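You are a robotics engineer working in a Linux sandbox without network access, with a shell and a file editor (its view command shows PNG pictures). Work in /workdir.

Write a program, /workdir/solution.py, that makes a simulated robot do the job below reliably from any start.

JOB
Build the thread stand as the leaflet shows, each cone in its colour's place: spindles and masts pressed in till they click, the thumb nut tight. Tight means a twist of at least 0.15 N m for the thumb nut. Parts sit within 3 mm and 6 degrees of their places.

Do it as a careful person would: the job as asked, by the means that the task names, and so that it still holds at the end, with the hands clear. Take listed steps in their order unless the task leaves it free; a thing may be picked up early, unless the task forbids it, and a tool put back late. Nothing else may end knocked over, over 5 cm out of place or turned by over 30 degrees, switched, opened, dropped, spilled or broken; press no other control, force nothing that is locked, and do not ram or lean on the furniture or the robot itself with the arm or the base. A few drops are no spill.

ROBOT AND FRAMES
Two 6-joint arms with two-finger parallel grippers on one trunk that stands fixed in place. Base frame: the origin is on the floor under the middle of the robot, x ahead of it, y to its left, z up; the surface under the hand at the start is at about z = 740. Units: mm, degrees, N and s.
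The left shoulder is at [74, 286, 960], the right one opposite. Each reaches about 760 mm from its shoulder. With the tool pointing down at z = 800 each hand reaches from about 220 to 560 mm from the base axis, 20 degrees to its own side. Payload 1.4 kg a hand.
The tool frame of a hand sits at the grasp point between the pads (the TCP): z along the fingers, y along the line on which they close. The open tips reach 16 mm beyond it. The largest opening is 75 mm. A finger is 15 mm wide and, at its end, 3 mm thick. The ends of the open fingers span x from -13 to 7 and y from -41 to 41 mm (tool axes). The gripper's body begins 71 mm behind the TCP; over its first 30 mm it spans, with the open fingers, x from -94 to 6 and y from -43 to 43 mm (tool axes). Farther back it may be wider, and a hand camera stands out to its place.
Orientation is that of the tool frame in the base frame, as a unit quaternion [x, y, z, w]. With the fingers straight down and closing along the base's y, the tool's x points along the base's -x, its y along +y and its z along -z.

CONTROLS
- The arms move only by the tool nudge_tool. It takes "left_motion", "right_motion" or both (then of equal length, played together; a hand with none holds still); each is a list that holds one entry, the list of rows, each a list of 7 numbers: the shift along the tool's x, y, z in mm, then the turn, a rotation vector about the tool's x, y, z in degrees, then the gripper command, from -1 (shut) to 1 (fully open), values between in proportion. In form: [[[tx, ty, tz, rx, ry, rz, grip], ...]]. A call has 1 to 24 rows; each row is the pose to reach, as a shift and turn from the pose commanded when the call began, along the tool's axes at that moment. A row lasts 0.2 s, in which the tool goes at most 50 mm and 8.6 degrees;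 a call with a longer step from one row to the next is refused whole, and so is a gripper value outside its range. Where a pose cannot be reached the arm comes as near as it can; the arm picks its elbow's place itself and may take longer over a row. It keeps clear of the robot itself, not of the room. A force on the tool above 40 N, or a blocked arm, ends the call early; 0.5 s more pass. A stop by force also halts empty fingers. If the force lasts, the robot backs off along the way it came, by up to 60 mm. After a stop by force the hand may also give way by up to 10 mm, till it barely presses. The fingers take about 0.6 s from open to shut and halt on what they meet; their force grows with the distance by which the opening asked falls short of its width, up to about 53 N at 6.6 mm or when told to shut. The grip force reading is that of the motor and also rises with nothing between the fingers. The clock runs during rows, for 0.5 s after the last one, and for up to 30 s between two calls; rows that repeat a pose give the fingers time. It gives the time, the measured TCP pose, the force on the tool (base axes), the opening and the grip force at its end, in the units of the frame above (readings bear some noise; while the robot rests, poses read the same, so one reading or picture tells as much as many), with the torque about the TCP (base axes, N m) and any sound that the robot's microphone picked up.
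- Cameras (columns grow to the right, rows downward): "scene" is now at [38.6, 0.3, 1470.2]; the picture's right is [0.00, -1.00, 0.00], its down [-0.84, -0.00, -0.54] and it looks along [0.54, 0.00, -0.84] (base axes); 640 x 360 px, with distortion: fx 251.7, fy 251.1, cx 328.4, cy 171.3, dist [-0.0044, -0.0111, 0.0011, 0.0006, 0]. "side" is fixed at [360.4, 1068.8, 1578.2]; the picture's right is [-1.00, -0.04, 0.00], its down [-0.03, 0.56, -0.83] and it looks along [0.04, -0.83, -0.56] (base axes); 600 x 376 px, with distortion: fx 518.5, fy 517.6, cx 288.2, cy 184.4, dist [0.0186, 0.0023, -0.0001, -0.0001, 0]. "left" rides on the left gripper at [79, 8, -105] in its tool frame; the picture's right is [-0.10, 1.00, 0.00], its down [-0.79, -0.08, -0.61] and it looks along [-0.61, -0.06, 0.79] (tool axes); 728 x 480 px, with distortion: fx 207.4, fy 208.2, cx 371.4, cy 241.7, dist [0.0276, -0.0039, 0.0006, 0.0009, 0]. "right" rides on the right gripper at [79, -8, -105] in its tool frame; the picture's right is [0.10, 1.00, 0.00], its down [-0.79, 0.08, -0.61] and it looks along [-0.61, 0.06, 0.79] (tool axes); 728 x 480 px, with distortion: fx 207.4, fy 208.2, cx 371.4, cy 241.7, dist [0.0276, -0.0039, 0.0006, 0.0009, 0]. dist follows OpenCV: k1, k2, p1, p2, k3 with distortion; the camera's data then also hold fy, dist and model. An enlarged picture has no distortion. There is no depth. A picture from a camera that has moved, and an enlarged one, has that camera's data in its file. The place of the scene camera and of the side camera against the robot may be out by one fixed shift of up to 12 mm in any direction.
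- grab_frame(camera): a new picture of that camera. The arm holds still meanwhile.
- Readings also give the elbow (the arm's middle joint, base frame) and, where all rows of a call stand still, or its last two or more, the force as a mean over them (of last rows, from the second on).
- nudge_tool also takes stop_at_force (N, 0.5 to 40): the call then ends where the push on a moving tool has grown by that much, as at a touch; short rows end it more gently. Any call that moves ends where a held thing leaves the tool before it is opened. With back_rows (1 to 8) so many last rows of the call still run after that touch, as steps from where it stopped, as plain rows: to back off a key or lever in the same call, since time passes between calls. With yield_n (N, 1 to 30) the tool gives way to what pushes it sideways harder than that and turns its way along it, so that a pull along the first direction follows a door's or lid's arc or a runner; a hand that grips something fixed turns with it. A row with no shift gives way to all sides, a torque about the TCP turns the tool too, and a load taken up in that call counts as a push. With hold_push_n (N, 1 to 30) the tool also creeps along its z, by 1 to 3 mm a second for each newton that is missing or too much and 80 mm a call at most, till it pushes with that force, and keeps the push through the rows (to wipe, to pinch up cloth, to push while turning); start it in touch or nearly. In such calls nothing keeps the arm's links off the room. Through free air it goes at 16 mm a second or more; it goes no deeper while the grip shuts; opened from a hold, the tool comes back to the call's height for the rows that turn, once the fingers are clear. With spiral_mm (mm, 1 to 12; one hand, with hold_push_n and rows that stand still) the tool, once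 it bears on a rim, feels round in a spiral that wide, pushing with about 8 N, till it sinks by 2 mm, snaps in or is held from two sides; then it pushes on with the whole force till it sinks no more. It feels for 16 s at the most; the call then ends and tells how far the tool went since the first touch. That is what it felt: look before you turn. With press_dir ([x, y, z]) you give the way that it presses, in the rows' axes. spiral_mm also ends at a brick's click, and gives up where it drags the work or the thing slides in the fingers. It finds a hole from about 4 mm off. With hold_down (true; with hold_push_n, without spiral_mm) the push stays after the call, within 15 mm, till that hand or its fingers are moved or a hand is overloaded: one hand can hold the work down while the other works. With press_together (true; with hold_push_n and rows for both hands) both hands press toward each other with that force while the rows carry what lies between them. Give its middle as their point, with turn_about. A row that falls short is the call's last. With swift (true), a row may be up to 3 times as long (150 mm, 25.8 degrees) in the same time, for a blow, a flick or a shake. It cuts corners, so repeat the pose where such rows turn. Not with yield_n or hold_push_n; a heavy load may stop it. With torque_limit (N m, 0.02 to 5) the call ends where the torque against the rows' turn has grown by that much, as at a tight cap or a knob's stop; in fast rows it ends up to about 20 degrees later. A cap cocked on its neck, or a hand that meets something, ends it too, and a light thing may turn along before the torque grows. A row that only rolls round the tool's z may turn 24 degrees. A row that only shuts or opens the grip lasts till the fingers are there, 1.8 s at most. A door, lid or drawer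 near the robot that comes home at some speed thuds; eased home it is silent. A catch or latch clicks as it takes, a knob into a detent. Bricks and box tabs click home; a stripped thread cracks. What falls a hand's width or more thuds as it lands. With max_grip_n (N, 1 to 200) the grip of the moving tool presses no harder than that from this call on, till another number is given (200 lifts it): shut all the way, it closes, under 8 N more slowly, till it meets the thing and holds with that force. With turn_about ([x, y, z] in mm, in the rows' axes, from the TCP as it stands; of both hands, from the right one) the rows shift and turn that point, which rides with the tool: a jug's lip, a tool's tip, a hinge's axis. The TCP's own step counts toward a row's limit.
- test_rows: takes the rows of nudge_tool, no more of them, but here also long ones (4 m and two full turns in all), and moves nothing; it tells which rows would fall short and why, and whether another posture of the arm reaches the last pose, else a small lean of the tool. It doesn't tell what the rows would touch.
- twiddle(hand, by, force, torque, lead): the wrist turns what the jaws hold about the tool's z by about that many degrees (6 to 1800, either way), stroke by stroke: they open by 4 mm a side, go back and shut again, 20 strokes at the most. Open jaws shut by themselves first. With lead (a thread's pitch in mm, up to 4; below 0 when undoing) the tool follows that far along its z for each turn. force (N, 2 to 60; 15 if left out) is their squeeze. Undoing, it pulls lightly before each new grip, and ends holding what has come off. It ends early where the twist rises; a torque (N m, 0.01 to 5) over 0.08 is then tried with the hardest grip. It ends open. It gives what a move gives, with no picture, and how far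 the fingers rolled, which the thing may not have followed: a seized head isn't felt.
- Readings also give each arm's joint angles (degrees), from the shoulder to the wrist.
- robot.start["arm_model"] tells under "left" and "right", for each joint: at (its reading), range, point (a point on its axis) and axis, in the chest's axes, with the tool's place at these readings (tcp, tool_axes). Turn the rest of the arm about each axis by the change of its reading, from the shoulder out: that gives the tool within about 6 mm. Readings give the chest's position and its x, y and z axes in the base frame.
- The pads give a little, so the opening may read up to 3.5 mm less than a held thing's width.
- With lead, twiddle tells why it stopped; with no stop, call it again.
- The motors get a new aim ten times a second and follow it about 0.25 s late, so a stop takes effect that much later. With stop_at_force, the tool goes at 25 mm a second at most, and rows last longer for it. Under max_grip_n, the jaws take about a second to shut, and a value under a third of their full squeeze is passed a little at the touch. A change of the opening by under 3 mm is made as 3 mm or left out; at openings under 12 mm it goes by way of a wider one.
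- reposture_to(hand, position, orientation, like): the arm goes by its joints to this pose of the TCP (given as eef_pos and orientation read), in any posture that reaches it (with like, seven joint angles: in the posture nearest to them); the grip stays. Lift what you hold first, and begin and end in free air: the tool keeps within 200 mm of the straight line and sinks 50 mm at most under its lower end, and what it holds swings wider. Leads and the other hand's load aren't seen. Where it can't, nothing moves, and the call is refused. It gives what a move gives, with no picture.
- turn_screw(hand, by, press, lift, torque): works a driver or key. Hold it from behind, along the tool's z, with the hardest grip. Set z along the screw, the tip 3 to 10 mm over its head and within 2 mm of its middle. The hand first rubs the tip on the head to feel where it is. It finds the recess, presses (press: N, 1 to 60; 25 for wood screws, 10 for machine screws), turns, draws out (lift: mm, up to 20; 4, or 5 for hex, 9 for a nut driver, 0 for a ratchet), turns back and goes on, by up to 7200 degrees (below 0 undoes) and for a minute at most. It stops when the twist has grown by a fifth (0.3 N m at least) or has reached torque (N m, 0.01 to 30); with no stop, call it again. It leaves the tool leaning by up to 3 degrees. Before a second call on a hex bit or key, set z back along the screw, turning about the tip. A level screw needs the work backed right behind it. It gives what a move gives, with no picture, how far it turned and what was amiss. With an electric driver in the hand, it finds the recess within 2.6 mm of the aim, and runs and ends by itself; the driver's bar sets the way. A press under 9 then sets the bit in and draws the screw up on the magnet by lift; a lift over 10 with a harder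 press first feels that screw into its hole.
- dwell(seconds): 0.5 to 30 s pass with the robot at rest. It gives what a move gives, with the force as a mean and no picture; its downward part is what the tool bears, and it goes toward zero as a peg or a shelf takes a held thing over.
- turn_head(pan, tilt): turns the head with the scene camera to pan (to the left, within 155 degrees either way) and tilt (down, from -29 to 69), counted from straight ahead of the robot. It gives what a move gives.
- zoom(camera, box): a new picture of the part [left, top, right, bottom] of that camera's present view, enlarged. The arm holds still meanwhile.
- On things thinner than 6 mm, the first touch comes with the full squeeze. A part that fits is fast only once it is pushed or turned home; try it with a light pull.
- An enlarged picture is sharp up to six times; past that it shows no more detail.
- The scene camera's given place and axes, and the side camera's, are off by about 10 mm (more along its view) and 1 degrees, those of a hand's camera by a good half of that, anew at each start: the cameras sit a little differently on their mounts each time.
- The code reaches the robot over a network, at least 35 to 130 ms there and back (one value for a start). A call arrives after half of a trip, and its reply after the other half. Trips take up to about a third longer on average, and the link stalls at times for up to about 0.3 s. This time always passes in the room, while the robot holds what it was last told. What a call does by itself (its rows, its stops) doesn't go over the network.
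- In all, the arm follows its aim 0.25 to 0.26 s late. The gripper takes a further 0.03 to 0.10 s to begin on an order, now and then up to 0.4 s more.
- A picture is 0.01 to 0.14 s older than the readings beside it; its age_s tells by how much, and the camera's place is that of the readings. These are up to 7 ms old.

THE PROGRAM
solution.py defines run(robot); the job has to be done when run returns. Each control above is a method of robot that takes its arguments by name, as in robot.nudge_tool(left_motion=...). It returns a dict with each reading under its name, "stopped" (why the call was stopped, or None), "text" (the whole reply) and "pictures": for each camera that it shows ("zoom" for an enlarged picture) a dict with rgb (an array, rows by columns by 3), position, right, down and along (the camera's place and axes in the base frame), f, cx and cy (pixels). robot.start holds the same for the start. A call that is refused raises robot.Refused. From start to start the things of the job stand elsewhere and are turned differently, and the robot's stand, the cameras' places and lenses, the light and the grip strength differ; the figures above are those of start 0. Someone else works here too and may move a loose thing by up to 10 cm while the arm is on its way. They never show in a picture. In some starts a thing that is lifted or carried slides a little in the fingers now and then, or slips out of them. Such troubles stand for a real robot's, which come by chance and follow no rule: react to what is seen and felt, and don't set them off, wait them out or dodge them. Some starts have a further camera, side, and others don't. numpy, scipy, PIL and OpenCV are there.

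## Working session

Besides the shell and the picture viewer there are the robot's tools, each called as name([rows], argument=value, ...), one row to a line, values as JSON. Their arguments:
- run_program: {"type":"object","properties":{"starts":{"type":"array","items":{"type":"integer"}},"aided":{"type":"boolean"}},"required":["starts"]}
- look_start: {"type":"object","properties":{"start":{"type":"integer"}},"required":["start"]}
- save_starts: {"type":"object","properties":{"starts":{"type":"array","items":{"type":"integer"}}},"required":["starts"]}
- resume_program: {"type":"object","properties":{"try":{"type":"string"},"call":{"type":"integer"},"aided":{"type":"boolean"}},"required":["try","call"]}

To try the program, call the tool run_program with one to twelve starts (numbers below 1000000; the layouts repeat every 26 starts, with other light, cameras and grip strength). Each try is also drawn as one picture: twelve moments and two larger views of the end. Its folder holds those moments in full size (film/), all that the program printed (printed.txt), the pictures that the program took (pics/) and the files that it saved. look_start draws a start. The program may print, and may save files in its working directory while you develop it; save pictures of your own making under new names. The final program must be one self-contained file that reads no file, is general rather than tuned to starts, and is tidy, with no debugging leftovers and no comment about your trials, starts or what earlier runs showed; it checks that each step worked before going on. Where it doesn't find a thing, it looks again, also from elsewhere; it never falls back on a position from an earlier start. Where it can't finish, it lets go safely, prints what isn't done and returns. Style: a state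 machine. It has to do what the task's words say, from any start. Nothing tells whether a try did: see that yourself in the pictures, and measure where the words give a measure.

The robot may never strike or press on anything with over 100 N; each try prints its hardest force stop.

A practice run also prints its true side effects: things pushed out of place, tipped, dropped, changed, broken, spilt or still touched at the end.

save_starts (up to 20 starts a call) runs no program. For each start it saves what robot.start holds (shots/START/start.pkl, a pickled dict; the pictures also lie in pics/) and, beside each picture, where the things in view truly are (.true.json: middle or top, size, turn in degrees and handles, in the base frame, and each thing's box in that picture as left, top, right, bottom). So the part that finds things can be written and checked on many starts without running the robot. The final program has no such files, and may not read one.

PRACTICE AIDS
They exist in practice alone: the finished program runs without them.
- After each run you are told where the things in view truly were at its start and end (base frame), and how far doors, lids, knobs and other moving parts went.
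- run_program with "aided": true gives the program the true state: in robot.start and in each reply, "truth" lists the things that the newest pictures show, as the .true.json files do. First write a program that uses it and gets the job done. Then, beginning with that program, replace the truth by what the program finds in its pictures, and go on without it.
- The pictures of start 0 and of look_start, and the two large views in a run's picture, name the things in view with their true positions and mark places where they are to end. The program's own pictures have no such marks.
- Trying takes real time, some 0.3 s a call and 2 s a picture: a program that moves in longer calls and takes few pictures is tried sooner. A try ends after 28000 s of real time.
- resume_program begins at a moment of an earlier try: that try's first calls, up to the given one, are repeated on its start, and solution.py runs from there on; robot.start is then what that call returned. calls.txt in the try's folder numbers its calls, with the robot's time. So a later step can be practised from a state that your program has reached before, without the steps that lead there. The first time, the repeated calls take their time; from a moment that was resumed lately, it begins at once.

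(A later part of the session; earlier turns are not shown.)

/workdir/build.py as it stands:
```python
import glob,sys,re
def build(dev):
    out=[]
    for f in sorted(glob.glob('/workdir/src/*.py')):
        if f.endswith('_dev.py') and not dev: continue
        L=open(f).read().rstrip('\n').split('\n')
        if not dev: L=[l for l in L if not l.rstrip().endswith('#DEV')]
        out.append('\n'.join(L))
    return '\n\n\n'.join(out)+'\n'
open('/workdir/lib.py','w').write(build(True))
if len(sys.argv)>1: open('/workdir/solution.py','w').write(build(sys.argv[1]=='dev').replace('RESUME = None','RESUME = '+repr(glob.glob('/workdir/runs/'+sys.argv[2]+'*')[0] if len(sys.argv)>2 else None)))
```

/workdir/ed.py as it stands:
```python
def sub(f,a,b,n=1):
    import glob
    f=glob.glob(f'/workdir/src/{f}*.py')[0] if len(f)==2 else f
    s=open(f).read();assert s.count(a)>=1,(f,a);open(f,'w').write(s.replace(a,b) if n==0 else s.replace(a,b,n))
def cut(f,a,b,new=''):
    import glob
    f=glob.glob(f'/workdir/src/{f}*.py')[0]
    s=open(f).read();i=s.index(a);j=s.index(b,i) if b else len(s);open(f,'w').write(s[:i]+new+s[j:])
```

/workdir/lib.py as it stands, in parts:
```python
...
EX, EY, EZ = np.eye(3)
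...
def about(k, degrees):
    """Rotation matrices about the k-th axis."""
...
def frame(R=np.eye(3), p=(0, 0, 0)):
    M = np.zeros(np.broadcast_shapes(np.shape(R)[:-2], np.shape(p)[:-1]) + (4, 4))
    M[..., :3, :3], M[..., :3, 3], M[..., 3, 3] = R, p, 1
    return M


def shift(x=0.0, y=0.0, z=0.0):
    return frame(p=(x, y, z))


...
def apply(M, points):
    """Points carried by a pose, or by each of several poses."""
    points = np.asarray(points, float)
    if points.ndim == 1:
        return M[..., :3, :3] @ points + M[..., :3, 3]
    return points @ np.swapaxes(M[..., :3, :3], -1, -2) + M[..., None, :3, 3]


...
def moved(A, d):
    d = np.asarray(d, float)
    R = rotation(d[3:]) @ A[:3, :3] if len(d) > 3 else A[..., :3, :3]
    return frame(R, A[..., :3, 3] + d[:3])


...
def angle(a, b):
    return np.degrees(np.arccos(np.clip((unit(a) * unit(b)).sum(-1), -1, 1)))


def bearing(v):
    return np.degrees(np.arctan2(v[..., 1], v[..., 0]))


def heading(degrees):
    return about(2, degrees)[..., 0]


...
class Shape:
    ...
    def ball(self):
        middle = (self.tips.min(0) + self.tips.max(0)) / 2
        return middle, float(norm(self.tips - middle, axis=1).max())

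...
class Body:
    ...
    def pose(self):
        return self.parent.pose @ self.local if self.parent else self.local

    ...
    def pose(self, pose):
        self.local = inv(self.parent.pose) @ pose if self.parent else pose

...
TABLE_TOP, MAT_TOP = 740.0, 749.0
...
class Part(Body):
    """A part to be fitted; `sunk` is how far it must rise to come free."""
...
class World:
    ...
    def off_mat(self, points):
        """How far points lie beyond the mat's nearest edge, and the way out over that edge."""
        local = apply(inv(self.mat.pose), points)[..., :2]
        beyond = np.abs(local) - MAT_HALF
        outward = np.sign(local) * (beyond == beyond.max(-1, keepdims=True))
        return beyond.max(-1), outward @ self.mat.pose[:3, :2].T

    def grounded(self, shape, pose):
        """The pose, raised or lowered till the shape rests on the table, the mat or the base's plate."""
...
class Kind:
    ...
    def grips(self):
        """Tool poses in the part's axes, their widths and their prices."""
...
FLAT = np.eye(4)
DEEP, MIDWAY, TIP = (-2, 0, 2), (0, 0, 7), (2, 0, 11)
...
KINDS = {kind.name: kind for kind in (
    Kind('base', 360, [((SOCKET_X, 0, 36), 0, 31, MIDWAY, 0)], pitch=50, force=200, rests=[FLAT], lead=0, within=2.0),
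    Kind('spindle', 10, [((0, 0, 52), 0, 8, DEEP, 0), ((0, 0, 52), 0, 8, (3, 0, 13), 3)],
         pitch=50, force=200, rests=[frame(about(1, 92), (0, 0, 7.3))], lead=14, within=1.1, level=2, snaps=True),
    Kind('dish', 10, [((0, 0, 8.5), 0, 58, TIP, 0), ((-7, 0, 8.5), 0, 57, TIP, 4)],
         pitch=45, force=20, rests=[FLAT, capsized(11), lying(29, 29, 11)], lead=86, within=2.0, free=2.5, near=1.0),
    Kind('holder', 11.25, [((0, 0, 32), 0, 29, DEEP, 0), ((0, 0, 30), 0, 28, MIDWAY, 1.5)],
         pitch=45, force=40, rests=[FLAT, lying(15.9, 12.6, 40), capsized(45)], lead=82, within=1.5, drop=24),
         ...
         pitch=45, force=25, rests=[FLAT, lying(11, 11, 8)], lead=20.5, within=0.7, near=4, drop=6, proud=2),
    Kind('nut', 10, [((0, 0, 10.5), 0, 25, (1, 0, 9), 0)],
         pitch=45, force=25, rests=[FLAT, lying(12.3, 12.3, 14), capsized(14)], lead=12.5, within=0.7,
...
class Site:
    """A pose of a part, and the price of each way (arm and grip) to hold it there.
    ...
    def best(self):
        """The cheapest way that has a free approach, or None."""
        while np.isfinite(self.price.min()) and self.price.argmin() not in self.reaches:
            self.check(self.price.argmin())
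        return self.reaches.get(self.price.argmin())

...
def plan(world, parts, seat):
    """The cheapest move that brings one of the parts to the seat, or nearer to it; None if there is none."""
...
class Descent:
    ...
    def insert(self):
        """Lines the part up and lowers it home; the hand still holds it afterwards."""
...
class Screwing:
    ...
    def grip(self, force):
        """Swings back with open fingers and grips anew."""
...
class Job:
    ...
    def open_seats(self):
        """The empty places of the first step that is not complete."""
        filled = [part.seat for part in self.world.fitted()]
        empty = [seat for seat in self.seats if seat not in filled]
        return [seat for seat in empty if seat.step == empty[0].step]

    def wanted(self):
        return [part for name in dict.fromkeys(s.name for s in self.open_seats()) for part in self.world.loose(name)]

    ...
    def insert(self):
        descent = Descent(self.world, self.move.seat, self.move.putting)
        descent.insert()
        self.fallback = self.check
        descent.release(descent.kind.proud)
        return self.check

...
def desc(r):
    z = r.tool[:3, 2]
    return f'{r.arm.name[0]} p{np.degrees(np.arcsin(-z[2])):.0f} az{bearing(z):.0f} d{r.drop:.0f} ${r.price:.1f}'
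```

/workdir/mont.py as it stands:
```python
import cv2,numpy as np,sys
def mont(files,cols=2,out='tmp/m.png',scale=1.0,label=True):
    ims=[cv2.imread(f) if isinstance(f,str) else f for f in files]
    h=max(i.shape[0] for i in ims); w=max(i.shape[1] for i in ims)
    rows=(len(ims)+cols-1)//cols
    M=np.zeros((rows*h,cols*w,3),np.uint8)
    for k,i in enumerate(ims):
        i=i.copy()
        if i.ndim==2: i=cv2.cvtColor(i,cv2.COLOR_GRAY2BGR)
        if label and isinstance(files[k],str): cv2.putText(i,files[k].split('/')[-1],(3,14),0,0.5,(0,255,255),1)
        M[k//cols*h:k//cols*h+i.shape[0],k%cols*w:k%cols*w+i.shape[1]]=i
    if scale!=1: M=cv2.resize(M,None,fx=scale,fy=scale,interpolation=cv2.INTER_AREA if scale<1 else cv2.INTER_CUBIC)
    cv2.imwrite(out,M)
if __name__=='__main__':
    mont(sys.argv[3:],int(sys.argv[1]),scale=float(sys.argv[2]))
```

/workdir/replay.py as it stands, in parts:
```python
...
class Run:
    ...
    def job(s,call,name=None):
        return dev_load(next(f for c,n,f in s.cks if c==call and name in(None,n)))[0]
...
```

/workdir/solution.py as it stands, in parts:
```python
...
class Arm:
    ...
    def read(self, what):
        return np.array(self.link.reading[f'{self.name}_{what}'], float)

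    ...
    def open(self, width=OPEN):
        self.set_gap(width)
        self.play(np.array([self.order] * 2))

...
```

```bash
cd /workdir && python3 - <<'E'
import cv2
from replay import *
r=Run('032_start119')
a=cv2.imread(r.pics[266])[::-1,::-1]
b=cv2.imread(r.pics[342])[::-1,::-1]
j=r.job(285,'choose');w=j.world
def crop(f):
    im=cv2.imread(r.dir+'/'+f)
    return cv2.resize(im[230:470,820:1184],None,fx=2,fy=2,interpolation=cv2.INTER_CUBIC)
cv2.imwrite('tmp/m.png',np.vstack([np.hstack([a,b]),np.hstack([crop('survey0024.jpg'),crop('survey0335.jpg')])]))
print(w.off_mat(np.array([674,99,760.]))[0],w.mat.at,bearing(w.mat.pose[:3,0]))
E
```

```text
-2.1307859272374685 [518.6  -69.72 749.  ] 0.7769034689687303
```

View /workdir/tmp/m.png

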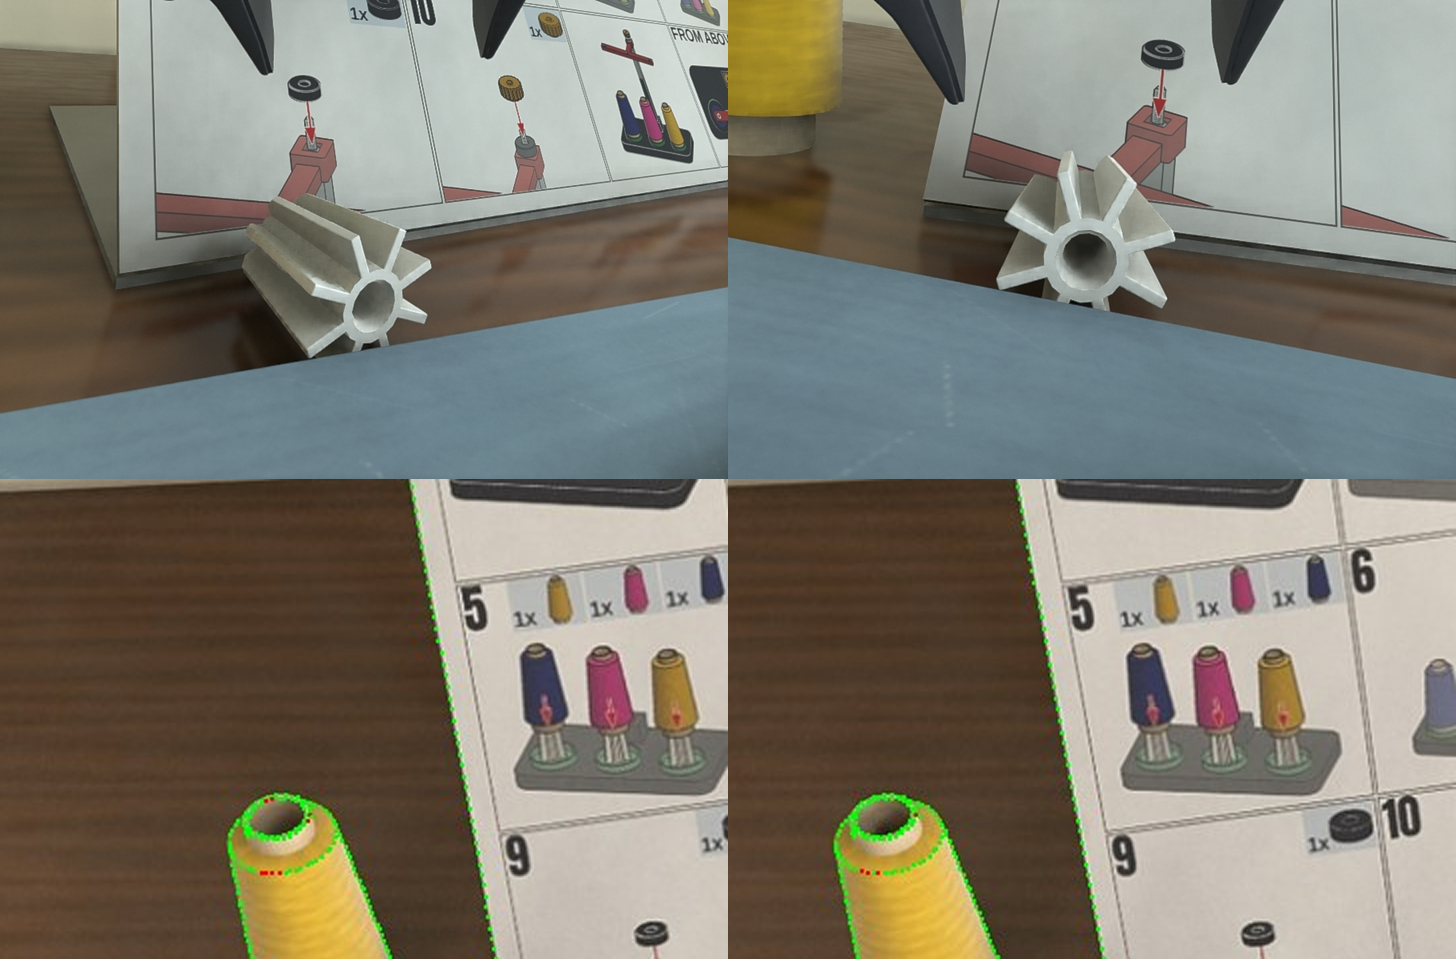

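```bash
cd /workdir && cat > tmp/g3.py <<'E'
import sys;sys.path.insert(0,'/workdir')
from replay import *
r=Run('032_start119')
j=r.job(294,'choose');w=j.world
d=j.wanted()[0];print(d.name,d.at,d.axis,d.middle)
K=KINDS['holder'];old=list(K.holds)
def test(holds):
    K.holds=holds;K.__dict__.pop('grips',None)
    s=Site(w,d,d.pose);n=np.isfinite(s.price).sum();b=s.best();return len(K.grips[0]),n,b and desc(b)
print(test(old))
for h in [((0,0,30),0,28,TIP,3),((0,0,20),0,30,TIP,3),((0,0,10),0,32,TIP,3),((0,0,20),0,30,MIDWAY,3)]:
    print(h,test([h]))
E
python3 tmp/g3.py
```

```text
holder [679.54 101.11 755.44] [ 0.99  0.13 -0.06] [701.82 103.95 754.14]
(96, np.int64(4), None)
((0, 0, 30), 0, 28, (2, 0, 11), 3) (48, np.int64(3), 'l p41 az7 d0 $6.7')
((0, 0, 20), 0, 30, (2, 0, 11), 3) (48, np.int64(4), None)
((0, 0, 10), 0, 32, (2, 0, 11), 3) (48, np.int64(4), None)
((0, 0, 20), 0, 30, (0, 0, 7), 3) (48, np.int64(3), None)
```

```bash
cd /workdir && cat > tmp/g4.py <<'E'
import sys;sys.path.insert(0,'/workdir')
from replay import *
r=Run('032_start119')
j=r.job(294,'choose');w=j.world
w.parts=[];w.clutter=[];w.fixtures=[];w.leaflet=None
base=w.base;base.pose=shift(500,0,-500)
names=sys.argv[1:]
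rng=np.random.default_rng(1)
for name in names:
  p=Part(name,FLAT);K=KINDS[p.kind];w.parts=[p]
  for ri,rest in enumerate(K.rests):
    row=[]
    for rr in (250,350,450,550,600,630,660,690,720):
        ok=0;n=8 if not(K.round and abs(rest[2,2])>.9) else 2
        bad=''
        for k in range(n):
            az=-10
            spot=w.arms[0].root*(1,1,0)+heading(az)*rr
            R=about(2,az+k*45+10)@rest[:3,:3]
            pose=frame(R,spot+EZ*800-R@p.shape.ball[0])
            ground=MAT_TOP if w.off_mat(spot)[0]<0 else TABLE_TOP
            pose=moved(pose,EZ*(ground-apply(pose,np.vstack([p.shape.tips,p.shape.beads]))[:,2].min()))
            w.mat.pose,keep=(shift(spot[0],spot[1],749) if ground==MAT_TOP else shift(-500,0,749)),w.mat.pose
            p.pose=pose;b=Site(w,p,pose).best();w.mat.pose=keep
            bad+='#' if b else '.'
        row.append(f'{rr}:{bad}')
    print(name,ri,' '.join(row),flush=True)
E
(python3 tmp/g4.py holder 'navy cone' dish collar > tmp/a.txt &  python3 tmp/g4.py nut guide spindle 'black mast' 'silver mast' > tmp/b.txt; wait); cat tmp/a.txt tmp/b.txt
```

```text
holder 0 250:## 350:## 450:## 550:## 600:## 630:## 660:## 690:## 720:..
holder 1 250:######## 350:######## 450:######## 550:######## 600:##.###.# 630:##.###.# 660:#..###.# 690:...##... 720:........
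holder 2 250:## 350:## 450:## 550:## 600:## 630:## 660:## 690:.. 720:..
navy cone 0 250:## 350:## 450:## 550:## 600:## 630:## 660:## 690:## 720:##
navy cone 1 250:######## 350:######## 450:######## 550:######## 600:######## 630:######## 660:######## 690:##.###.# 720:##.##..#
dish 0 250:## 350:## 450:## 550:## 600:## 630:## 660:## 690:.. 720:..
dish 1 250:.. 350:.. 450:.. 550:.. 600:.. 630:.. 660:.. 690:.. 720:..
dish 2 250:######## 350:######## 450:######## 550:######## 600:######## 630:######## 660:######## 690:##.###.# 720:##.##..#
collar 0 250:## 350:## 450:## 550:## 600:## 630:## 660:## 690:.. 720:..
collar 1 250:######## 350:######## 450:######## 550:######## 600:######## 630:##.###.# 660:##.###.# 690:#..##..# 720:........
nut 0 250:## 350:## 450:## 550:## 600:## 630:## 660:## 690:.. 720:..
nut 1 250:######## 350:######## 450:######## 550:######## 600:##.###.# 630:##.###.# 660:#..##..# 690:........ 720:........
nut 2 250:.. 350:.. 450:.. 550:.. 600:.. 630:.. 660:.. 690:.. 720:..
guide 0 250:######## 350:######## 450:######## 550:######## 600:######## 630:######## 660:#####.#. 690:.##.#.#. 720:........
guide 1 250:######## 350:######## 450:######## 550:##.###.# 600:##.###.# 630:#..##..# 660:#..##..# 690:#....... 720:........
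spindle 0 250:######## 350:######## 450:######## 550:######## 600:##.###.# 630:#..##..# 660:#..##... 690:....#... 720:........
black mast 0 250:######## 350:######## 450:######## 550:##.###.# 600:##.###.# 630:#..##..# 660:#..##... 690:....#... 720:........
silver mast 0 250:######## 350:######## 450:######## 550:##.###.# 600:##.###.# 630:#..##..# 660:#...#..# 690:#....... 720:........
```

```bash
cd /workdir && python3 - <<'E'
from ed import *
sub('55',"""[((0, 0, 8.5), 0, 58, TIP, 0), ((-7, 0, 8.5), 0, 57, TIP, 4)],""","""[((0, 0, 8.5), 0, 58, TIP, 0), ((-7, 0, 8.5), 0, 57, TIP, 4), ((0, 0, 3), 0, 58, TIP, 12)],""")
sub('55',"""[((0, 0, 32), 0, 29, DEEP, 0), ((0, 0, 30), 0, 28, MIDWAY, 1.5)],""","""[((0, 0, 32), 0, 29, DEEP, 0), ((0, 0, 30), 0, 28, MIDWAY, 1.5), ((0, 0, 28), 0, 28, TIP, 5)],""")
sub('55',"""[((0, 0, 10.5), 0, 25, (1, 0, 9), 0)],""","""[((0, 0, 10.5), 0, 25, (1, 0, 9), 0), ((0, 0, 6), 0, 25, TIP, 12)],""")
E
python3 build.py; cat > tmp/g5.py <<'E'
import sys,time;sys.path.insert(0,'/workdir')
from replay import *
r=Run('032_start119')
for c,n,f in r.cks:
    if n!='choose': continue
    j=r.job(c,'choose');w=j.world
    if not j.wanted(): continue
    p=j.wanted()[0]
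    if p.kind not in('dish','nut','holder') or c in (294,317): 
        if c==294: m=plan(w,[p],j.open_seats()[0]);print('119',m and desc(m.taking))
        continue
    K=KINDS[p.kind]
    m=plan(w,[p],j.open_seats()[0]);print(c,p.kind,'as is',m and (desc(m.taking),m.taking.grip[:3,3].round(),m.seat is not None))
    if p.kind=='holder': continue
    p.pose=w.grounded(p.shape,frame(about(1,180),p.at))
    for step in range(4):
        t=time.time();m=plan(w,[p],j.open_seats()[0])
        print('   capsized',step,p.at,angle(p.axis,EZ).round(),m and (desc(m.taking),desc(m.putting),m.taking.grip[:3,3].round(),m.seat is not None,m.price),round(time.time()-t,1))
        if not m or m.seat: break
        p.pose=m.target.pose;p.onward=m.onward
E
python3 tmp/g5.py
```

```text
133 dish as is ('l p45 az10 d0 $1.1', array([-6.,  0., 18.]), True)
   capsized 0 [503.55 392.97 751.  ] 180.0 ('l p45 az10 d0 $9.5', 'l p45 az69 d0 $10.4', array([ 6.,  0., -6.]), False, np.float64(38.94454056173902)) 6.2
   capsized 1 [414.14 224.77 778.  ] 90.0 ('l p53 az-111 d0 $1.8', 'l p37 az-19 d0 $1.2', array([-8.,  0., 17.]), True, np.float64(10.953732450084523)) 0.4
156 dish as is ('l p45 az10 d0 $1.1', array([-6.,  0., 18.]), True)
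   capsized 0 [503.55 392.97 751.  ] 180.0 ('l p45 az10 d0 $9.5', 'l p45 az82 d0 $10.4', array([ 6.,  0., -6.]), False, np.float64(38.756895914724254)) 6.1
   capsized 1 [387.45 315.71 778.  ] 90.0 ('l p53 az-98 d0 $1.7', 'l p37 az-19 d0 $1.1', array([-8.,  0., 17.]), True, np.float64(10.768952017927159)) 0.5
177 dish as is ('l p45 az10 d0 $1.1', array([-6.,  0., 18.]), True)
   capsized 0 [509.18 300.73 760.  ] 180.0 ('l p45 az10 d0 $9.6', 'l p45 az82 d0 $10.4', array([ 6.,  0., -6.]), False, np.float64(39.01204632523352)) 7.1
   capsized 1 [387.45 315.71 778.  ] 90.0 ('l p53 az-98 d0 $1.7', 'l p37 az-19 d0 $1.3', array([-8.,  0., 17.]), True, np.float64(11.009025382781925)) 0.3
203 holder as is ('r p45 az26 d0 $0.8', array([-3.,  0., 32.]), True)
232 holder as is ('l p37 az-50 d0 $1.5', array([-3.,  0., 32.]), True)
263 holder as is ('l p40 az-31 d0 $2.1', array([-3.,  0., 31.]), True)
119 l p41 az7 d0 $7.4
340 holder as is ('l p42 az2 d0 $6.1', array([-4.,  0., 24.]), False)
357 holder as is ('l p79 az1 d0 $4.1', array([-7.,  0., 28.]), False)
374 holder as is ('l p56 az127 d0 $1.6', array([-3.,  0., 31.]), True)
615 nut as is ('r p36 az-40 d0 $1.3', array([-7.,  0., 17.]), True)
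   capsized 0 [ 400.04 -479.1   763.  ] 180.0 ('r p37 az10 d0 $9.7', 'r p53 az-101 d0 $14.3', array([ 8.,  0., -2.]), False, np.float64(42.583004051492615)) 4.3
   capsized 1 [ 396.52 -521.69  752.3 ] 90.0 ('r p60 az79 d0 $1.5', 'r p30 az21 d0 $1.1', array([-7.,  0., 16.]), True, np.float64(10.567792471001328)) 0.2
```

```bash
cd /workdir && cat src/00_head.py src/65_nut.py; python3 build.py final; wc solution.py; python3 -m pyflakes solution.py 2>&1 | head; awk 'length>130' solution.py | wc -l; awk '{print length}' solution.py | sort -n | tail -3; grep -n "say(\|dev_\|DEV" solution.py
```

```text
"""Builds the thread stand as its leaflet shows."""

import contextlib
import copy
import functools
import itertools
import operator

import cv2
import numpy as np
from scipy.linalg import block_diag
from scipy.sparse.csgraph import dijkstra
from scipy.spatial import ConvexHull
from scipy.spatial.transform import Rotation


class Setback(Exception):
    """A step did not work out; the state machine decides what to try next."""
# ---------------------------------------------------------------- the thumb nut

THREAD_LEAD = 1.0
STROKE, STROKE_GAP = 96.0, 33.0
TIGHT = 0.26


class Screwing:
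    """No hand reaches the nut from above, so an arm swings round it in strokes, with the fingers aslant."""

    def __init__(self, world, nut):
        self.world, self.nut = world, nut
        self.drag = []
        for arm in world.arms:
            world.park(arm)
        _, self.arm, self.pitch, self.first, self.last = max(self.sweeps(), key=by_score, default=[None] * 5)
        if not self.arm:
            raise Setback('no arm can turn the nut')
        self.azimuth = self.first
        say('screwing', self.arm.name, self.pitch, self.first, self.last)  #DEV

    @property
    def height(self):
        return self.nut.at[2] - self.nut.seat.at[2]

    def tools(self, azimuths, pitch, height):
        R = aimed(azimuths, pitch)
        return frame(R, self.nut.seat.at + EZ * (10.5 + height) - R @ np.array([1.0, 0, 6]))

    def sweeps(self):
        """The free arcs of each arm round the nut, with their worth."""
        azimuths = np.arange(-100, 100, 2.5)
        stud = [p for p in self.world.fitted() if p.kind in ('silver mast', 'collar', 'nut')]
        for arm, pitch in itertools.product(self.world.arms, (35, 30, 25, 20, 15)):
            free = np.ones(len(azimuths), bool)
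            for height in (-1, 6):
                q = arm.model.solve(self.tools(azimuths, pitch, height))
                free &= (slack(q) > 3) & (np.nan_to_num(q[:, 2]) > 31)
                if free.any():
                    free[free] = self.world.room_at(arm, q[free], STROKE_GAP, but=stud) > 5
            for run in np.split(np.flatnonzero(free), np.flatnonzero(np.diff(np.flatnonzero(free)) > 1) + 1):
                if len(run) > 20:
                    span, middle = min(np.ptp(azimuths[run]), STROKE), azimuths[run].mean()
                    yield span + 0.5 * pitch, arm, pitch, middle + span / 2, middle - span / 2

    def look(self):
        """Measures the nut's height on its stud; tells whether it could be seen."""
        seen = sight(self.world, self.nut, [self.arm], apply(self.nut.seat.pose, [(0, 0, -18), (0, 0, 30)]),
                     [spread((0.4, 0.4, 1.5), 0.4), spread((1, 1, 4), 2)])
        say('nut height', seen, round(self.height, 2), change(self.nut.seat.pose, self.nut.pose)[:2], self.arm.link.reading['time'])  #DEV
        return seen

    def begin(self):
        """Looks at the nut from a little way off and brings the open fingers round it."""
        arm, middle = self.arm, (self.first + self.last) / 2
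        tool = self.tools(middle, self.pitch, self.height)
        come_near(self.world, Reach(arm, None, 25.0, opening(25.0), tool, -40 * tool[:3, 2]))
        if not self.look():
            raise Setback('the nut cannot be made out on its stud')
        tool = self.tools(middle, self.pitch, self.height)
        arm.way_out = moved(tool, -40 * tool[:3, 2])
        arm.settle(tool, within=1.2, tries=3)
        self.azimuth = middle

    def swing(self, azimuth, pace, push=0.0):
        arm = self.arm
        azimuths = np.linspace(self.azimuth, azimuth, int(abs(azimuth - self.azimuth) / pace) + 2)[1:]
        tools = self.tools(azimuths, self.pitch, max(self.height, 0))
        path = arm.model.solve(tools)
        arm.way_out = moved(tools[len(tools) // 2], 30 * EZ)
        self.azimuth = azimuth
        arm.drive(path, np.array([arm.strain(q, -EZ * push, self.nut.at) for q in path]))
        return float(arm.read('torque')[2])

    def grip(self, force):
        """Swings back with open fingers and grips anew."""
        arm = self.arm
        arm.open(STROKE_GAP)
        self.swing(self.first, 7.5)
        arm.settle(self.tools(self.first, self.pitch, max(self.height, 0)), within=2.0, tries=2)
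        arm.shut(force)
        if not 19 < arm.gap < 28:
            raise Setback('the grip on the nut missed')

    def run_down(self):
        """Turns the nut with a light grip till it is down on the collar."""
        advance = THREAD_LEAD * (self.first - self.last) / 360
        stalls = 0
        while self.height > 0.7 and stalls < (1 if self.height < 2.5 else 4):
            before, count = self.height, int(np.clip(self.height / advance - 1, 2, 5))
            for _ in range(count):
                self.grip(12 + 3 * stalls)
                self.drag.append(self.swing(self.last, 7.5, push=0.5 + stalls))
                self.nut.pose = moved(self.nut.pose, -EZ * advance * 0.8)
            self.arm.open(STROKE_GAP)
            if not self.look():
                self.end()
                self.begin()
            stalls += before - self.height < 0.25 * advance * count
        say('drag', np.array(self.drag))  #DEV
        if self.height > 2.5:
            raise Setback('the nut does not go down its thread')

    def twist_on(self, force):
        """One stroke in small steps; tells the twists felt, and stops as soon as they are enough."""
        drag, twists = (np.median(self.drag) if self.drag else 0.06), []
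        self.grip(force)
        for azimuth in np.arange(self.first - 10, self.last, -10):
            twists.append(self.swing(azimuth, 3.0) - drag)
            if sum(twist > TIGHT for twist in twists) > 1 or twists[-1] > TIGHT + 0.1:
                break
        say('twists', force, np.array(twists), 'drag', drag)  #DEV
        return np.array(twists)

    def tighten(self):
        """Turns on till the twist has been enough in several steps; the grip slips before the thread can suffer."""
        force, proofs = 34.0, 0
        for _ in range(24):
            twists = self.twist_on(force)
            proofs += (twists > TIGHT).sum() + (twists > TIGHT + 0.1).sum()
            if proofs >= 4:
                return
            force = min(force + 5 * (twists.max() > TIGHT / 2), 48)
        raise Setback('the nut does not get tight')

    def end(self):
        arm = self.arm
        arm.relax()
        arm.open(opening(25.0))
        arm.way_out = moved(arm.tool.pose, -45 * arm.tool.axis)
        arm.withdraw()
  2718  15478 126905 solution.py
python3.13: No module named pyflakes
0
126
128
128
```

```bash
cd /workdir && cat > tmp/unused.py <<'E'
import ast,re,collections
s=open('/workdir/solution.py').read();t=ast.parse(s)
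words=collections.Counter(re.findall(r'[A-Za-z_]\w*',re.sub(r'""".*?"""|#.*','',s,flags=re.S) if 0 else ' '.join([n.id for n in ast.walk(t) if isinstance(n,ast.Name) and isinstance(n.ctx,ast.Load)]+[n.attr for n in ast.walk(t) if isinstance(n,ast.Attribute) and isinstance(n.ctx,ast.Load)])))
for n in ast.walk(t):
    names=[]
    if isinstance(n,(ast.FunctionDef,ast.ClassDef)): names=[n.name]
    if isinstance(n,ast.Name) and isinstance(n.ctx,ast.Store): names=[n.id]
    if isinstance(n,ast.Attribute) and isinstance(n.ctx,ast.Store): names=[n.attr]
    if isinstance(n,ast.alias): names=[(n.asname or n.name).split('.')[0]]
    for x in names:
        if not words[x] and not x.startswith('_'): print(getattr(n,'lineno',0),x)
for f in ast.walk(t):
    if isinstance(f,ast.FunctionDef):
        used={n.id for n in ast.walk(f) if isinstance(n,ast.Name) and isinstance(n.ctx,ast.Load)}
        for a in f.args.args:
            if a.arg not in used and a.arg!='self': print('arg',f.name,a.arg)
        for n in ast.walk(f):
            if isinstance(n,ast.Name) and isinstance(n.ctx,ast.Store) and n.id not in used and n.id!='_': print('local',f.name,n.id)
E
python3 tmp/unused.py
```

```text
541 on_level
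```

```bash
cd /workdir && cat src/10_math.py src/20_shape.py src/30_vision.py
```

```text
# ---------------------------------------------------------------- geometry

EX, EY, EZ = np.eye(3)
inv = np.linalg.inv
norm = np.linalg.norm
by_score = operator.itemgetter(0)


def unit(v):
    v = np.asarray(v, float)
    return v / np.maximum(norm(v, axis=-1, keepdims=True), 1e-9)


def rotation(vector):
    """Rotation matrix of a rotation vector in degrees."""
    return cv2.Rodrigues(np.radians(np.asarray(vector, float)))[0]


def rotvec(R):
    return Rotation.from_matrix(R).as_rotvec(degrees=True)


def about(k, degrees):
    """Rotation matrices about the k-th axis."""
    a = np.radians(degrees)
    i, j = (k + 1) % 3, (k + 2) % 3
    R = np.zeros(np.shape(a) + (3, 3))
    R[..., k, k] = 1
    R[..., i, i] = R[..., j, j] = np.cos(a)
    R[..., j, i] = np.sin(a)
    R[..., i, j] = -np.sin(a)
    return R


def frame(R=np.eye(3), p=(0, 0, 0)):
    M = np.zeros(np.broadcast_shapes(np.shape(R)[:-2], np.shape(p)[:-1]) + (4, 4))
    M[..., :3, :3], M[..., :3, 3], M[..., 3, 3] = R, p, 1
    return M


def shift(x=0.0, y=0.0, z=0.0):
    return frame(p=(x, y, z))


def spin(degrees):
    return frame(about(2, degrees))


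def apply(M, points):
    """Points carried by a pose, or by each of several poses."""
    points = np.asarray(points, float)
    if points.ndim == 1:
        return M[..., :3, :3] @ points + M[..., :3, 3]
    return points @ np.swapaxes(M[..., :3, :3], -1, -2) + M[..., None, :3, 3]


def change(A, B):
    """Shift (mm) and turn (degrees), in world axes, that take pose A to pose B."""
    turn = rotvec(B[..., :3, :3] @ np.swapaxes(A[..., :3, :3], -1, -2))
    return np.concatenate([B[..., :3, 3] - A[..., :3, 3], turn], -1)


def moved(A, d):
    d = np.asarray(d, float)
    R = rotation(d[3:]) @ A[:3, :3] if len(d) > 3 else A[..., :3, :3]
    return frame(R, A[..., :3, 3] + d[:3])


def turned(A, vector, pivot):
    """Pose A after a turn about a point."""
    R = rotation(vector)
    return frame(R, pivot - R @ pivot) @ A


def between(A, B, count):
    """Evenly spaced poses after A, ending with B."""
    d = change(A, B)
    return np.array([moved(A, d * (k + 1) / count) for k in range(count)])


def angle(a, b):
    return np.degrees(np.arccos(np.clip((unit(a) * unit(b)).sum(-1), -1, 1)))


def bearing(v):
    return np.degrees(np.arctan2(v[..., 1], v[..., 0]))


def heading(degrees):
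    return about(2, degrees)[..., 0]


def wrap(degrees, period=360.0):
    return (degrees + period / 2) % period - period / 2


def swing(a, b):
    """The rotation vector of the smallest turn from direction a to direction b."""
    axis = np.cross(a, b)
    return unit(axis if norm(axis) > 1e-6 else np.cross(a, (0.3, 0.9, 0.1))) * angle(a, b)


def aimed(azimuth, pitch, roll=0.0):
    """Tool orientation: fingers towards the azimuth, so far under the horizontal."""
    return about(2, azimuth) @ about(1, np.add(pitch, 90)) @ about(2, roll)


def grid(*axes):
    """Every combination of the given values, one flat array for each."""
    return [a.ravel() for a in np.meshgrid(*[np.atleast_1d(a).astype(float) for a in axes], indexing='ij')]


def spread(mm, degrees):
    """Covariance of a pose; each figure is one number or one per world axis."""
    return np.diag(np.r_[np.broadcast_to(mm, 3), np.broadcast_to(degrees, 3)].astype(float) ** 2 + 1e-8)
# ---------------------------------------------------------------- shapes

def circle(radius, centre=(0, 0), count=32):
    a = np.arange(count) * 2 * np.pi / count
    return np.c_[np.cos(a), np.sin(a)] * radius + centre


def rectangle(x0, x1, y0, y1, radius=0.0):
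    corners = np.array([[x1, y1], [x0, y1], [x0, y0], [x1, y0]], float)
    if not radius:
        return corners
    inner = corners - radius * np.array([[1, 1], [-1, 1], [-1, -1], [1, -1]])
    return np.array([c + radius * heading(90 * k + a)[:2] for k, c in enumerate(inner) for a in range(0, 91, 15)])


def square(side, x=0.0):
    return rectangle(x - side / 2, x + side / 2, -side / 2, side / 2)


def level(outline, z):
    return np.c_[outline, np.full(len(outline), float(z))]


class Shape:
    """What a thing looks like (edges and round flanks) and the room it takes (convex solids)."""

    def __init__(self, step=1.0):
        self.step = step
        self.edges = np.zeros((0, 12))
        self.flanks = []
        self.solids = []
        self.corners = []

    def edge(self, a, b, normal, other=None):
        a, b = np.asarray(a, float), np.asarray(b, float)
        count = max(1, int(round(norm(b - a) / self.step + 0.01)))
        points = a + np.outer((np.arange(count) + 0.5) / count, b - a)
        rest = np.r_[(b - a) / count, normal, normal if other is None else other]
        self.edges = np.vstack([self.edges, np.c_[points, np.tile(rest, (count, 1))]])
        return self

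    def rim(self, outline, z, up=1, hole=False):
        ring = level(outline, z)
        for a, b in zip(ring, np.roll(ring, -1, 0)):
            self.edge(a, b, EZ * up, None if hole else unit(np.cross(b - a, EZ)))
        return self

    def bore(self, radius, z0, z1):
        return self.rim(circle(radius, count=20), z0, -1, True).rim(circle(radius, count=20), z1, 1, True)

    def solid(self, points):
        planes = ConvexHull(points).equations
        self.solids.append(planes[np.unique(planes.round(3), axis=0, return_index=True)[1]])
        self.corners.append(np.asarray(points, float))
        return self

    def prism(self, outline, z0, z1, foot=True, top=True):
        if foot:
            self.rim(outline, z0, -1)
        if top:
            self.rim(outline, z1)
        if len(outline) == 4:
            ring = level(outline, z0)
            for before, a, after in zip(np.roll(ring, 1, 0), ring, np.roll(ring, -1, 0)):
                self.edge(a, a + EZ * (z1 - z0), unit(np.cross(a - before, EZ)), unit(np.cross(after - a, EZ)))
        return self.solid(np.vstack([level(outline, z0), level(outline, z1)]))

    def drum(self, z0, r0, z1, r1, foot=True, top=True, full=True):
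        if foot:
            self.rim(circle(r0), z0, -1)
        if top:
            self.rim(circle(r1), z1)
        self.flanks.append((z0, r0, z1, r1, max(2, int(round((z1 - z0) / self.step + 0.01)))))
        if full:
            self.solid(np.vstack([level(circle(r0, count=16), z0), level(circle(r1, count=16), z1)]))
        return self

    def wall(self, z0, z1, inner, outer):
        """A ring whose inside is free."""
        for k in range(12):
            corners = np.vstack([circle(r, count=12)[[k - 1, k]] for r in (inner / 0.966, outer)])
            self.solid(np.vstack([level(corners, z0), level(corners, z1)]))
        return self

    def box(self, x0, x1, y0, y1, z0, z1):
        return self.solid(np.array(list(itertools.product((x0, x1), (y0, y1), (z0, z1)))))

    def outline(self, eye):
        """Edge points, their steps along the edge, and which of them face an eye at this place."""
        e = self.edges
        sight = unit(eye - e[:, :3])
        facing = [np.maximum((sight * e[:, 6:9]).sum(1), (sight * e[:, 9:]).sum(1)) > 0.08]
        points, steps = [e[:, :3]], [e[:, 3:6]]
        for z0, r0, z1, r1, count in self.flanks:
            cosine = (r0 + (r1 - r0) * (eye[2] - z0) / (z1 - z0)) / max(norm(eye[:2]), 1e-6)
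            for side in (-1, 1):
                out = heading(bearing(eye) + side * np.degrees(np.arccos(np.clip(cosine, -1, 1))))
                a, b = out * r0 + EZ * z0, out * r1 + EZ * z1
                points.append(a + np.outer((np.arange(count) + 0.5) / count, b - a))
                steps.append(np.tile((b - a) / count, (count, 1)))
                facing.append(np.full(count, abs(cosine) < 0.95))
        return np.vstack(points), np.vstack(steps), np.concatenate(facing)

    def hides(self, eye, points, margin):
        """Which points are behind this shape, grown by the margin."""
        hidden = np.zeros(len(points), bool)
        rays = points - eye
        for planes in self.solids:
            room = margin - planes[:, :3] @ eye - planes[:, 3]
            rate = rays @ planes[:, :3].T
            t = room / np.where(np.abs(rate) < 1e-9, 1e-9, rate)
            enter = np.where(rate < 0, t, 0).max(1)
            leave = np.where(rate >= 0, t, 1).min(1)
            hidden |= np.maximum(enter, 0) < np.minimum(leave, 1)
        return hidden

    def distance(self, points):
        """A lower bound of each point's distance; below zero inside."""
        return np.min([(points @ s[:, :3].T + s[:, 3]).max(1) for s in self.solids], axis=0)

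    def tips(self):
        return np.vstack(self.corners)

    def ball(self):
        middle = (self.tips.min(0) + self.tips.max(0)) / 2
        return middle, float(norm(self.tips - middle, axis=1).max())

    def beads(self):
        """Points that fill the shape."""
        points = [c[:, None] + (c - c[:, None]) * t for c in self.corners for t in np.linspace(0, 0.5, 9)]
        points = np.vstack([p.reshape(-1, 3) for p in points])
        points = points[np.argsort(-norm(points - self.ball[0], axis=1), kind='stable')]
        return points[np.unique(np.floor(points / 14), axis=0, return_index=True)[1]]


class Body:
    """Anything with a pose: a part, a fixture or a camera. It may ride on a parent."""

    def __init__(self, kind, pose, parent=None, shape=None):
        self.kind = kind
        self.parent = parent
        self.local = pose
        self.shape = shape or SHAPES.get(kind)

    @property
    def pose(self):
        return self.parent.pose @ self.local if self.parent else self.local

    @pose.setter
    def pose(self, pose):
        self.local = inv(self.parent.pose) @ pose if self.parent else pose

    @property
    def at(self):
        return self.pose[:3, 3]

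    @property
    def axis(self):
        return self.pose[:3, 2]

    @property
    def middle(self):
        return apply(self.pose, self.shape.ball[0])

    def attach(self, parent):
        pose = self.pose
        self.parent = parent
        self.pose = pose

    def rides(self, other):
        return self is other or (self.parent is not None and self.parent.rides(other))


def clearance(points, radii, bodies, enough=30.0):
    """For each set of balls (sets by balls by 3), the gap to the nearest of the bodies."""
    flat = points.reshape(-1, 3)
    radii = np.broadcast_to(radii, points.shape[:2]).ravel()
    low, high = flat.min(0), flat.max(0)
    gaps = np.full(len(flat), enough)
    for body in bodies:
        middle, reach = body.middle, body.shape.ball[1] + enough
        if norm(middle - np.clip(middle, low, high)) > reach + radii.max():
            continue
        near = np.flatnonzero(((flat - middle) ** 2).sum(1) < (reach + radii) ** 2)
        if len(near):
            found = body.shape.distance(apply(inv(body.pose), flat[near])) - radii[near]
            gaps[near] = np.minimum(gaps[near], found)
    return gaps.reshape(points.shape[:2]).min(1)
# ---------------------------------------------------------------- seeing

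PIXEL_ORIGIN = -0.5
EDGE_CONTRAST = 0.03
EDGE_NOISE = 2.0
WELL_CONFIRMED = 0.74


def camera_pose(picture):
    u, _, vt = np.linalg.svd(np.array([picture['right'], picture['down'], picture['along']], float).T)
    return frame(u @ vt, picture['position'])


class View:
    """A picture, and the camera (a Body) that took it."""

    def __init__(self, picture, eye):
        self.eye = eye
        self.rgb = np.asarray(picture['rgb'])
        self.size = np.array(self.rgb.shape[1::-1])
        self.f = np.array([picture['f'], picture.get('fy', picture['f'])], float)
        self.c = np.array([picture['cx'], picture['cy']], float) + PIXEL_ORIGIN
        self.dist = np.array(picture.get('dist', np.zeros(5)), float)

    def tone(self):
        return cv2.GaussianBlur(np.log(self.rgb.astype(np.float32) + 25), (0, 0), 0.8)

    def project(self, points):
        """Pixels and depths of world points."""
        c = (np.asarray(points, float) - self.eye.at) @ self.eye.pose[:3, :3]
        xy = np.clip(c[..., :2] / np.maximum(c[..., 2:], 1.0), -2.6, 2.6)
        if self.dist.any():
            k1, k2, p1, p2, k3 = self.dist
            x, y = xy[..., 0], xy[..., 1]
            r = np.minimum(x * x + y * y, 5.0)
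            s = 1 + r * (k1 + r * (k2 + r * k3))
            xy = np.stack([x * s + 2 * p1 * x * y + p2 * (r + 2 * x * x),
                           y * s + 2 * p2 * x * y + p1 * (r + 2 * y * y)], -1)
        return xy * self.f + self.c, c[..., 2]

    def covers(self, points, border=3):
        uv, depth = self.project(points)
        return (depth > 15) & (uv > border).all(-1) & (uv < self.size - 1 - border).all(-1)

    def faces(self, body):
        """Whether some of the body may be in the picture."""
        uv, depth = self.project(body.middle)
        reach = body.shape.ball[1]
        outside = norm(uv - np.clip(uv, 0, self.size))
        return depth > -reach and (depth < 2 * reach or outside < 2 * reach * self.f[0] / depth)

    def on_level(self, uv, z):
        """Where the rays of these pixels meet the height z."""
        K = np.array([[self.f[0], 0, self.c[0]], [0, self.f[1], self.c[1]], [0, 0, 1]])
        xy = cv2.undistortPoints(np.asarray(uv, float).reshape(-1, 1, 2), K, self.dist)[:, 0]
        rays = np.c_[xy, np.ones(len(xy))] @ self.eye.pose[:3, :3].T
        points = self.eye.at + rays * ((z - self.eye.at[2]) / np.minimum(rays[:, 2:], -1e-3))
        return points.reshape(np.shape(uv)[:-1] + (3,))

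    def sample(self, image, uv):
        uv = np.asarray(uv, np.float32)
        return cv2.remap(image, uv[..., 0], uv[..., 1], cv2.INTER_LINEAR, borderMode=cv2.BORDER_REPLICATE)


def hidden(eye, points, bodies, margin):
    """Which points one of the bodies hides from an eye at this place."""
    covered = np.zeros(len(points), bool)
    rays = unit(points - eye)
    for body in bodies:
        way = body.middle - eye
        along = rays @ way
        near = (way @ way - np.maximum(along, 0) ** 2 < (body.shape.ball[1] + abs(margin)) ** 2) & ~covered
        if near.any():
            back = inv(body.pose)
            covered[near] = body.shape.hides(apply(back, eye), apply(back, points[near]), margin)
    return covered


class Trace:
    """The visible edge points of one body in one view, and the picture's contrast across them."""

    def __init__(self, view, body, others, spacing=5.0):
        self.view, self.body = view, body
        eye = apply(inv(body.pose), view.eye.at)
        local, steps, facing = body.shape.outline(eye)
        points = apply(body.pose, local)
        index = np.flatnonzero(facing & view.covers(points))
        uv = view.project(points[index])[0]
        along = view.project(apply(body.pose, local[index] + steps[index]))[0] - uv
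        run = np.floor(np.cumsum(norm(along, axis=1)) / spacing)
        keep = np.flatnonzero(np.diff(run, prepend=-1) > 0)
        keep = keep[~body.shape.hides(eye, local[index[keep]], -0.35)]
        keep = keep[~hidden(view.eye.at, points[index[keep]], [b for b in others if b is not body], -0.35)]
        self.index = index[keep]
        self.points, self.uv, self.along = points[self.index], uv[keep], unit(along[keep])
        self.across = self.along @ np.array([[0.0, 1], [-1, 0]])
        self.rate = np.stack([((view.project(self.points + d * 0.2)[0] - self.uv) * self.across).sum(1) / 0.2
                              for d in np.eye(3)], 1)

    def jacobian(self, mover):
        """Pixels across the edge for each millimetre and degree that the mover goes."""
        sign = int(self.body.rides(mover)) - int(self.view.eye.rides(mover))
        return sign * np.c_[self.rate, np.cross(self.points - mover.at, self.rate) * np.pi / 180]

    def contrast(self, reach):
        """For each point, the step in tone at each pixel from -reach to reach across the edge."""
        offsets = np.arange(-reach - 1, reach + 2)
        grid = self.uv[:, None] + offsets[None, :, None] * self.across[:, None]
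        lanes = [self.view.sample(self.view.tone, grid + k * self.along[:, None]) for k in (-2, 0, 2)]
        mean = sum(lanes) / 3
        across = norm(mean[:, 2:] - mean[:, :-2], axis=2) / 2
        along = norm(lanes[2] - lanes[0], axis=2)[:, 1:-1] / 4
        return np.maximum(across - along, 0)

    def ridges(self, reach):
        """Strength (0 to 1) of the edges found across each point, and their exact offsets."""
        g = self.contrast(reach + 1)
        before, here, after = g[:, :-2], g[:, 1:-1], g[:, 2:]
        peak = (here >= before) & (here > after)
        fine = 0.5 * (after - before) / np.maximum(2 * here - before - after, 1e-6)
        strength = here ** 2 / (here ** 2 + EDGE_CONTRAST ** 2)
        return np.where(peak, strength, 0), np.arange(-reach, reach + 1) + np.where(peak, fine, 0)

    def support(self, slack=1.5):
        """For each point, how clearly the picture has an edge there."""
        if not len(self.uv):
            return np.zeros(0)
        strength, offsets = self.ridges(int(slack + 1))
        return (strength * (np.abs(offsets) <= slack)).max(1)


class Fit:
    """Moves bodies and cameras, as far as their covariances allow, till edges and pictures agree."""

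    def __init__(self, pairs, free, scenery=None):
        self.pairs = pairs
        self.movers = list(free)
        self.offset = np.zeros(6 * len(self.movers))
        self.prior = block_diag(*free.values())
        self.cov = self.prior
        eyes = dict.fromkeys(view.eye for view, _ in pairs)
        self.scenery = {eye: scenery(eye) if scenery else [] for eye in eyes}

    def traces(self, spacing=5.0):
        traces = [Trace(view, body, self.scenery[view.eye], spacing) for view, body in self.pairs if view.faces(body)]
        return [t for t in traces if len(t.uv)]

    def jacobian(self, trace):
        return np.hstack([trace.jacobian(m) for m in self.movers])

    def move(self, step):
        self.offset = self.offset + step
        for k, mover in enumerate(self.movers):
            mover.pose = moved(mover.pose, step[6 * k:6 * k + 6])

    def search(self, movers=9, draws=1500):
        """Tries many poses of the first movers round the present ones and takes the best."""
        traces = self.traces(9.0)
        if not traces:
            return self
        root = np.linalg.cholesky(self.cov)[:, :6 * movers]
        J = np.vstack([self.jacobian(t) for t in traces]) @ root
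        doubt = norm(J, axis=1)
        reach = int(np.clip(3 * np.percentile(doubt, 90), 4, 90))
        ridges = np.vstack([t.ridges(reach)[0] for t in traces]).astype(np.float32)
        keep = np.flatnonzero(doubt < reach / 1.5)
        if not len(keep):
            return self
        keep = keep[::len(keep) // 400 + 1]
        J, ridges, doubt = J[keep].astype(np.float32), ridges[keep], np.median(doubt)
        rows = np.arange(len(J)) * ridges.shape[1] + reach
        dice = np.random.default_rng(1)
        elite, width = np.zeros((1, J.shape[1]), np.float32), 1.3
        while True:
            blur = max(1.0, 0.3 * width * doubt)
            near = np.exp(-0.5 * (np.subtract.outer(*[np.arange(2 * reach + 1)] * 2) / blur) ** 2)
            field = np.minimum(ridges @ near.astype(np.float32), 1).ravel()
            noise = dice.standard_normal((draws, J.shape[1]), np.float32) * width
            tried = np.vstack([elite, elite[dice.integers(len(elite), size=draws)] + noise])
            cells = np.clip(np.rint(tried @ J.T), -reach, reach).astype(np.int32) + rows
            score = field[cells].mean(1) - 0.002 * (tried ** 2).sum(1)
            elite = tried[np.argsort(-score)[:25]]
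            width *= 0.55
            if width * doubt < 0.7:
                break
        self.move(root @ elite[0])
        return self

    def refine(self, gates=(4.0, 2.5, 1.5, 1.0)):
        information = inv(self.prior)
        for gate in gates:
            traces = self.traces()
            if not traces:
                break
            J = np.vstack([self.jacobian(t) for t in traces])
            found = [t.ridges(int(2 * gate + 2)) for t in traces]
            strength, offsets = (np.vstack(x) for x in zip(*found))
            rows, away, step = np.arange(len(J)), self.offset, np.zeros(len(self.prior))
            for _ in range(4):
                weight = strength * np.exp(-0.5 * ((offsets - (J @ step)[:, None]) / gate) ** 2)
                best = weight.argmax(1)
                w = weight[rows, best] / EDGE_NOISE ** 2
                self.cov = inv(information + J.T @ (J * w[:, None]))
                step = self.cov @ (J.T @ (w * offsets[rows, best]) - information @ away)
            self.move(step)
        return self

    def solve(self, movers=9):
        """Takes the views in turn: each is searched within the doubt that the earlier ones have left."""
        pairs, views = self.pairs, list(dict.fromkeys(view for view, _ in self.pairs))
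        for k, view in enumerate(views):
            self.pairs = [pair for pair in pairs if pair[0] is view]
            self.cov = inv(0.93 * inv(self.prior) + 0.07 * inv(self.cov))
            self.search(movers)
            self.pairs = [pair for pair in pairs if pair[0] in views[:k + 1]]
            self.refine()
        return self

    def snapshot(self):
        return [mover.local for mover in self.movers], self.offset, self.cov

    def restore(self, snapshot):
        poses, self.offset, self.cov = snapshot
        for mover, pose in zip(self.movers, poses):
            mover.local = pose

    def persist(self, movers, tries, dice):
        """Solves from one guess after another till the edges are well confirmed, and keeps the best outcome."""
        origin, found = self.snapshot(), []
        while len(found) < tries and not any(support > WELL_CONFIRMED for support, _ in found):
            self.restore(origin)
            if found:
                self.move(np.linalg.cholesky(self.prior) @ dice.standard_normal(len(self.prior)))
            found.append((self.solve(movers).support()[0], self.snapshot()))
        self.restore(max(found, key=by_score)[1])

    def support(self, subject=None):
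        """The share of the visible edges (of one body, or in one view) that are confirmed, and their number."""
        found = [t.support() for t in self.traces() if subject in (None, t.body, t.view)]
        found = np.concatenate(found or [np.zeros(0)])
        return (float(found.mean()) if len(found) else 0.0), len(found)

    def outcome(self, mover):
        """How far the mover has gone, and the covariance of its pose now."""
        k = 6 * self.movers.index(mover)
        return self.offset[k:k + 6], self.cov[k:k + 6, k:k + 6]
```

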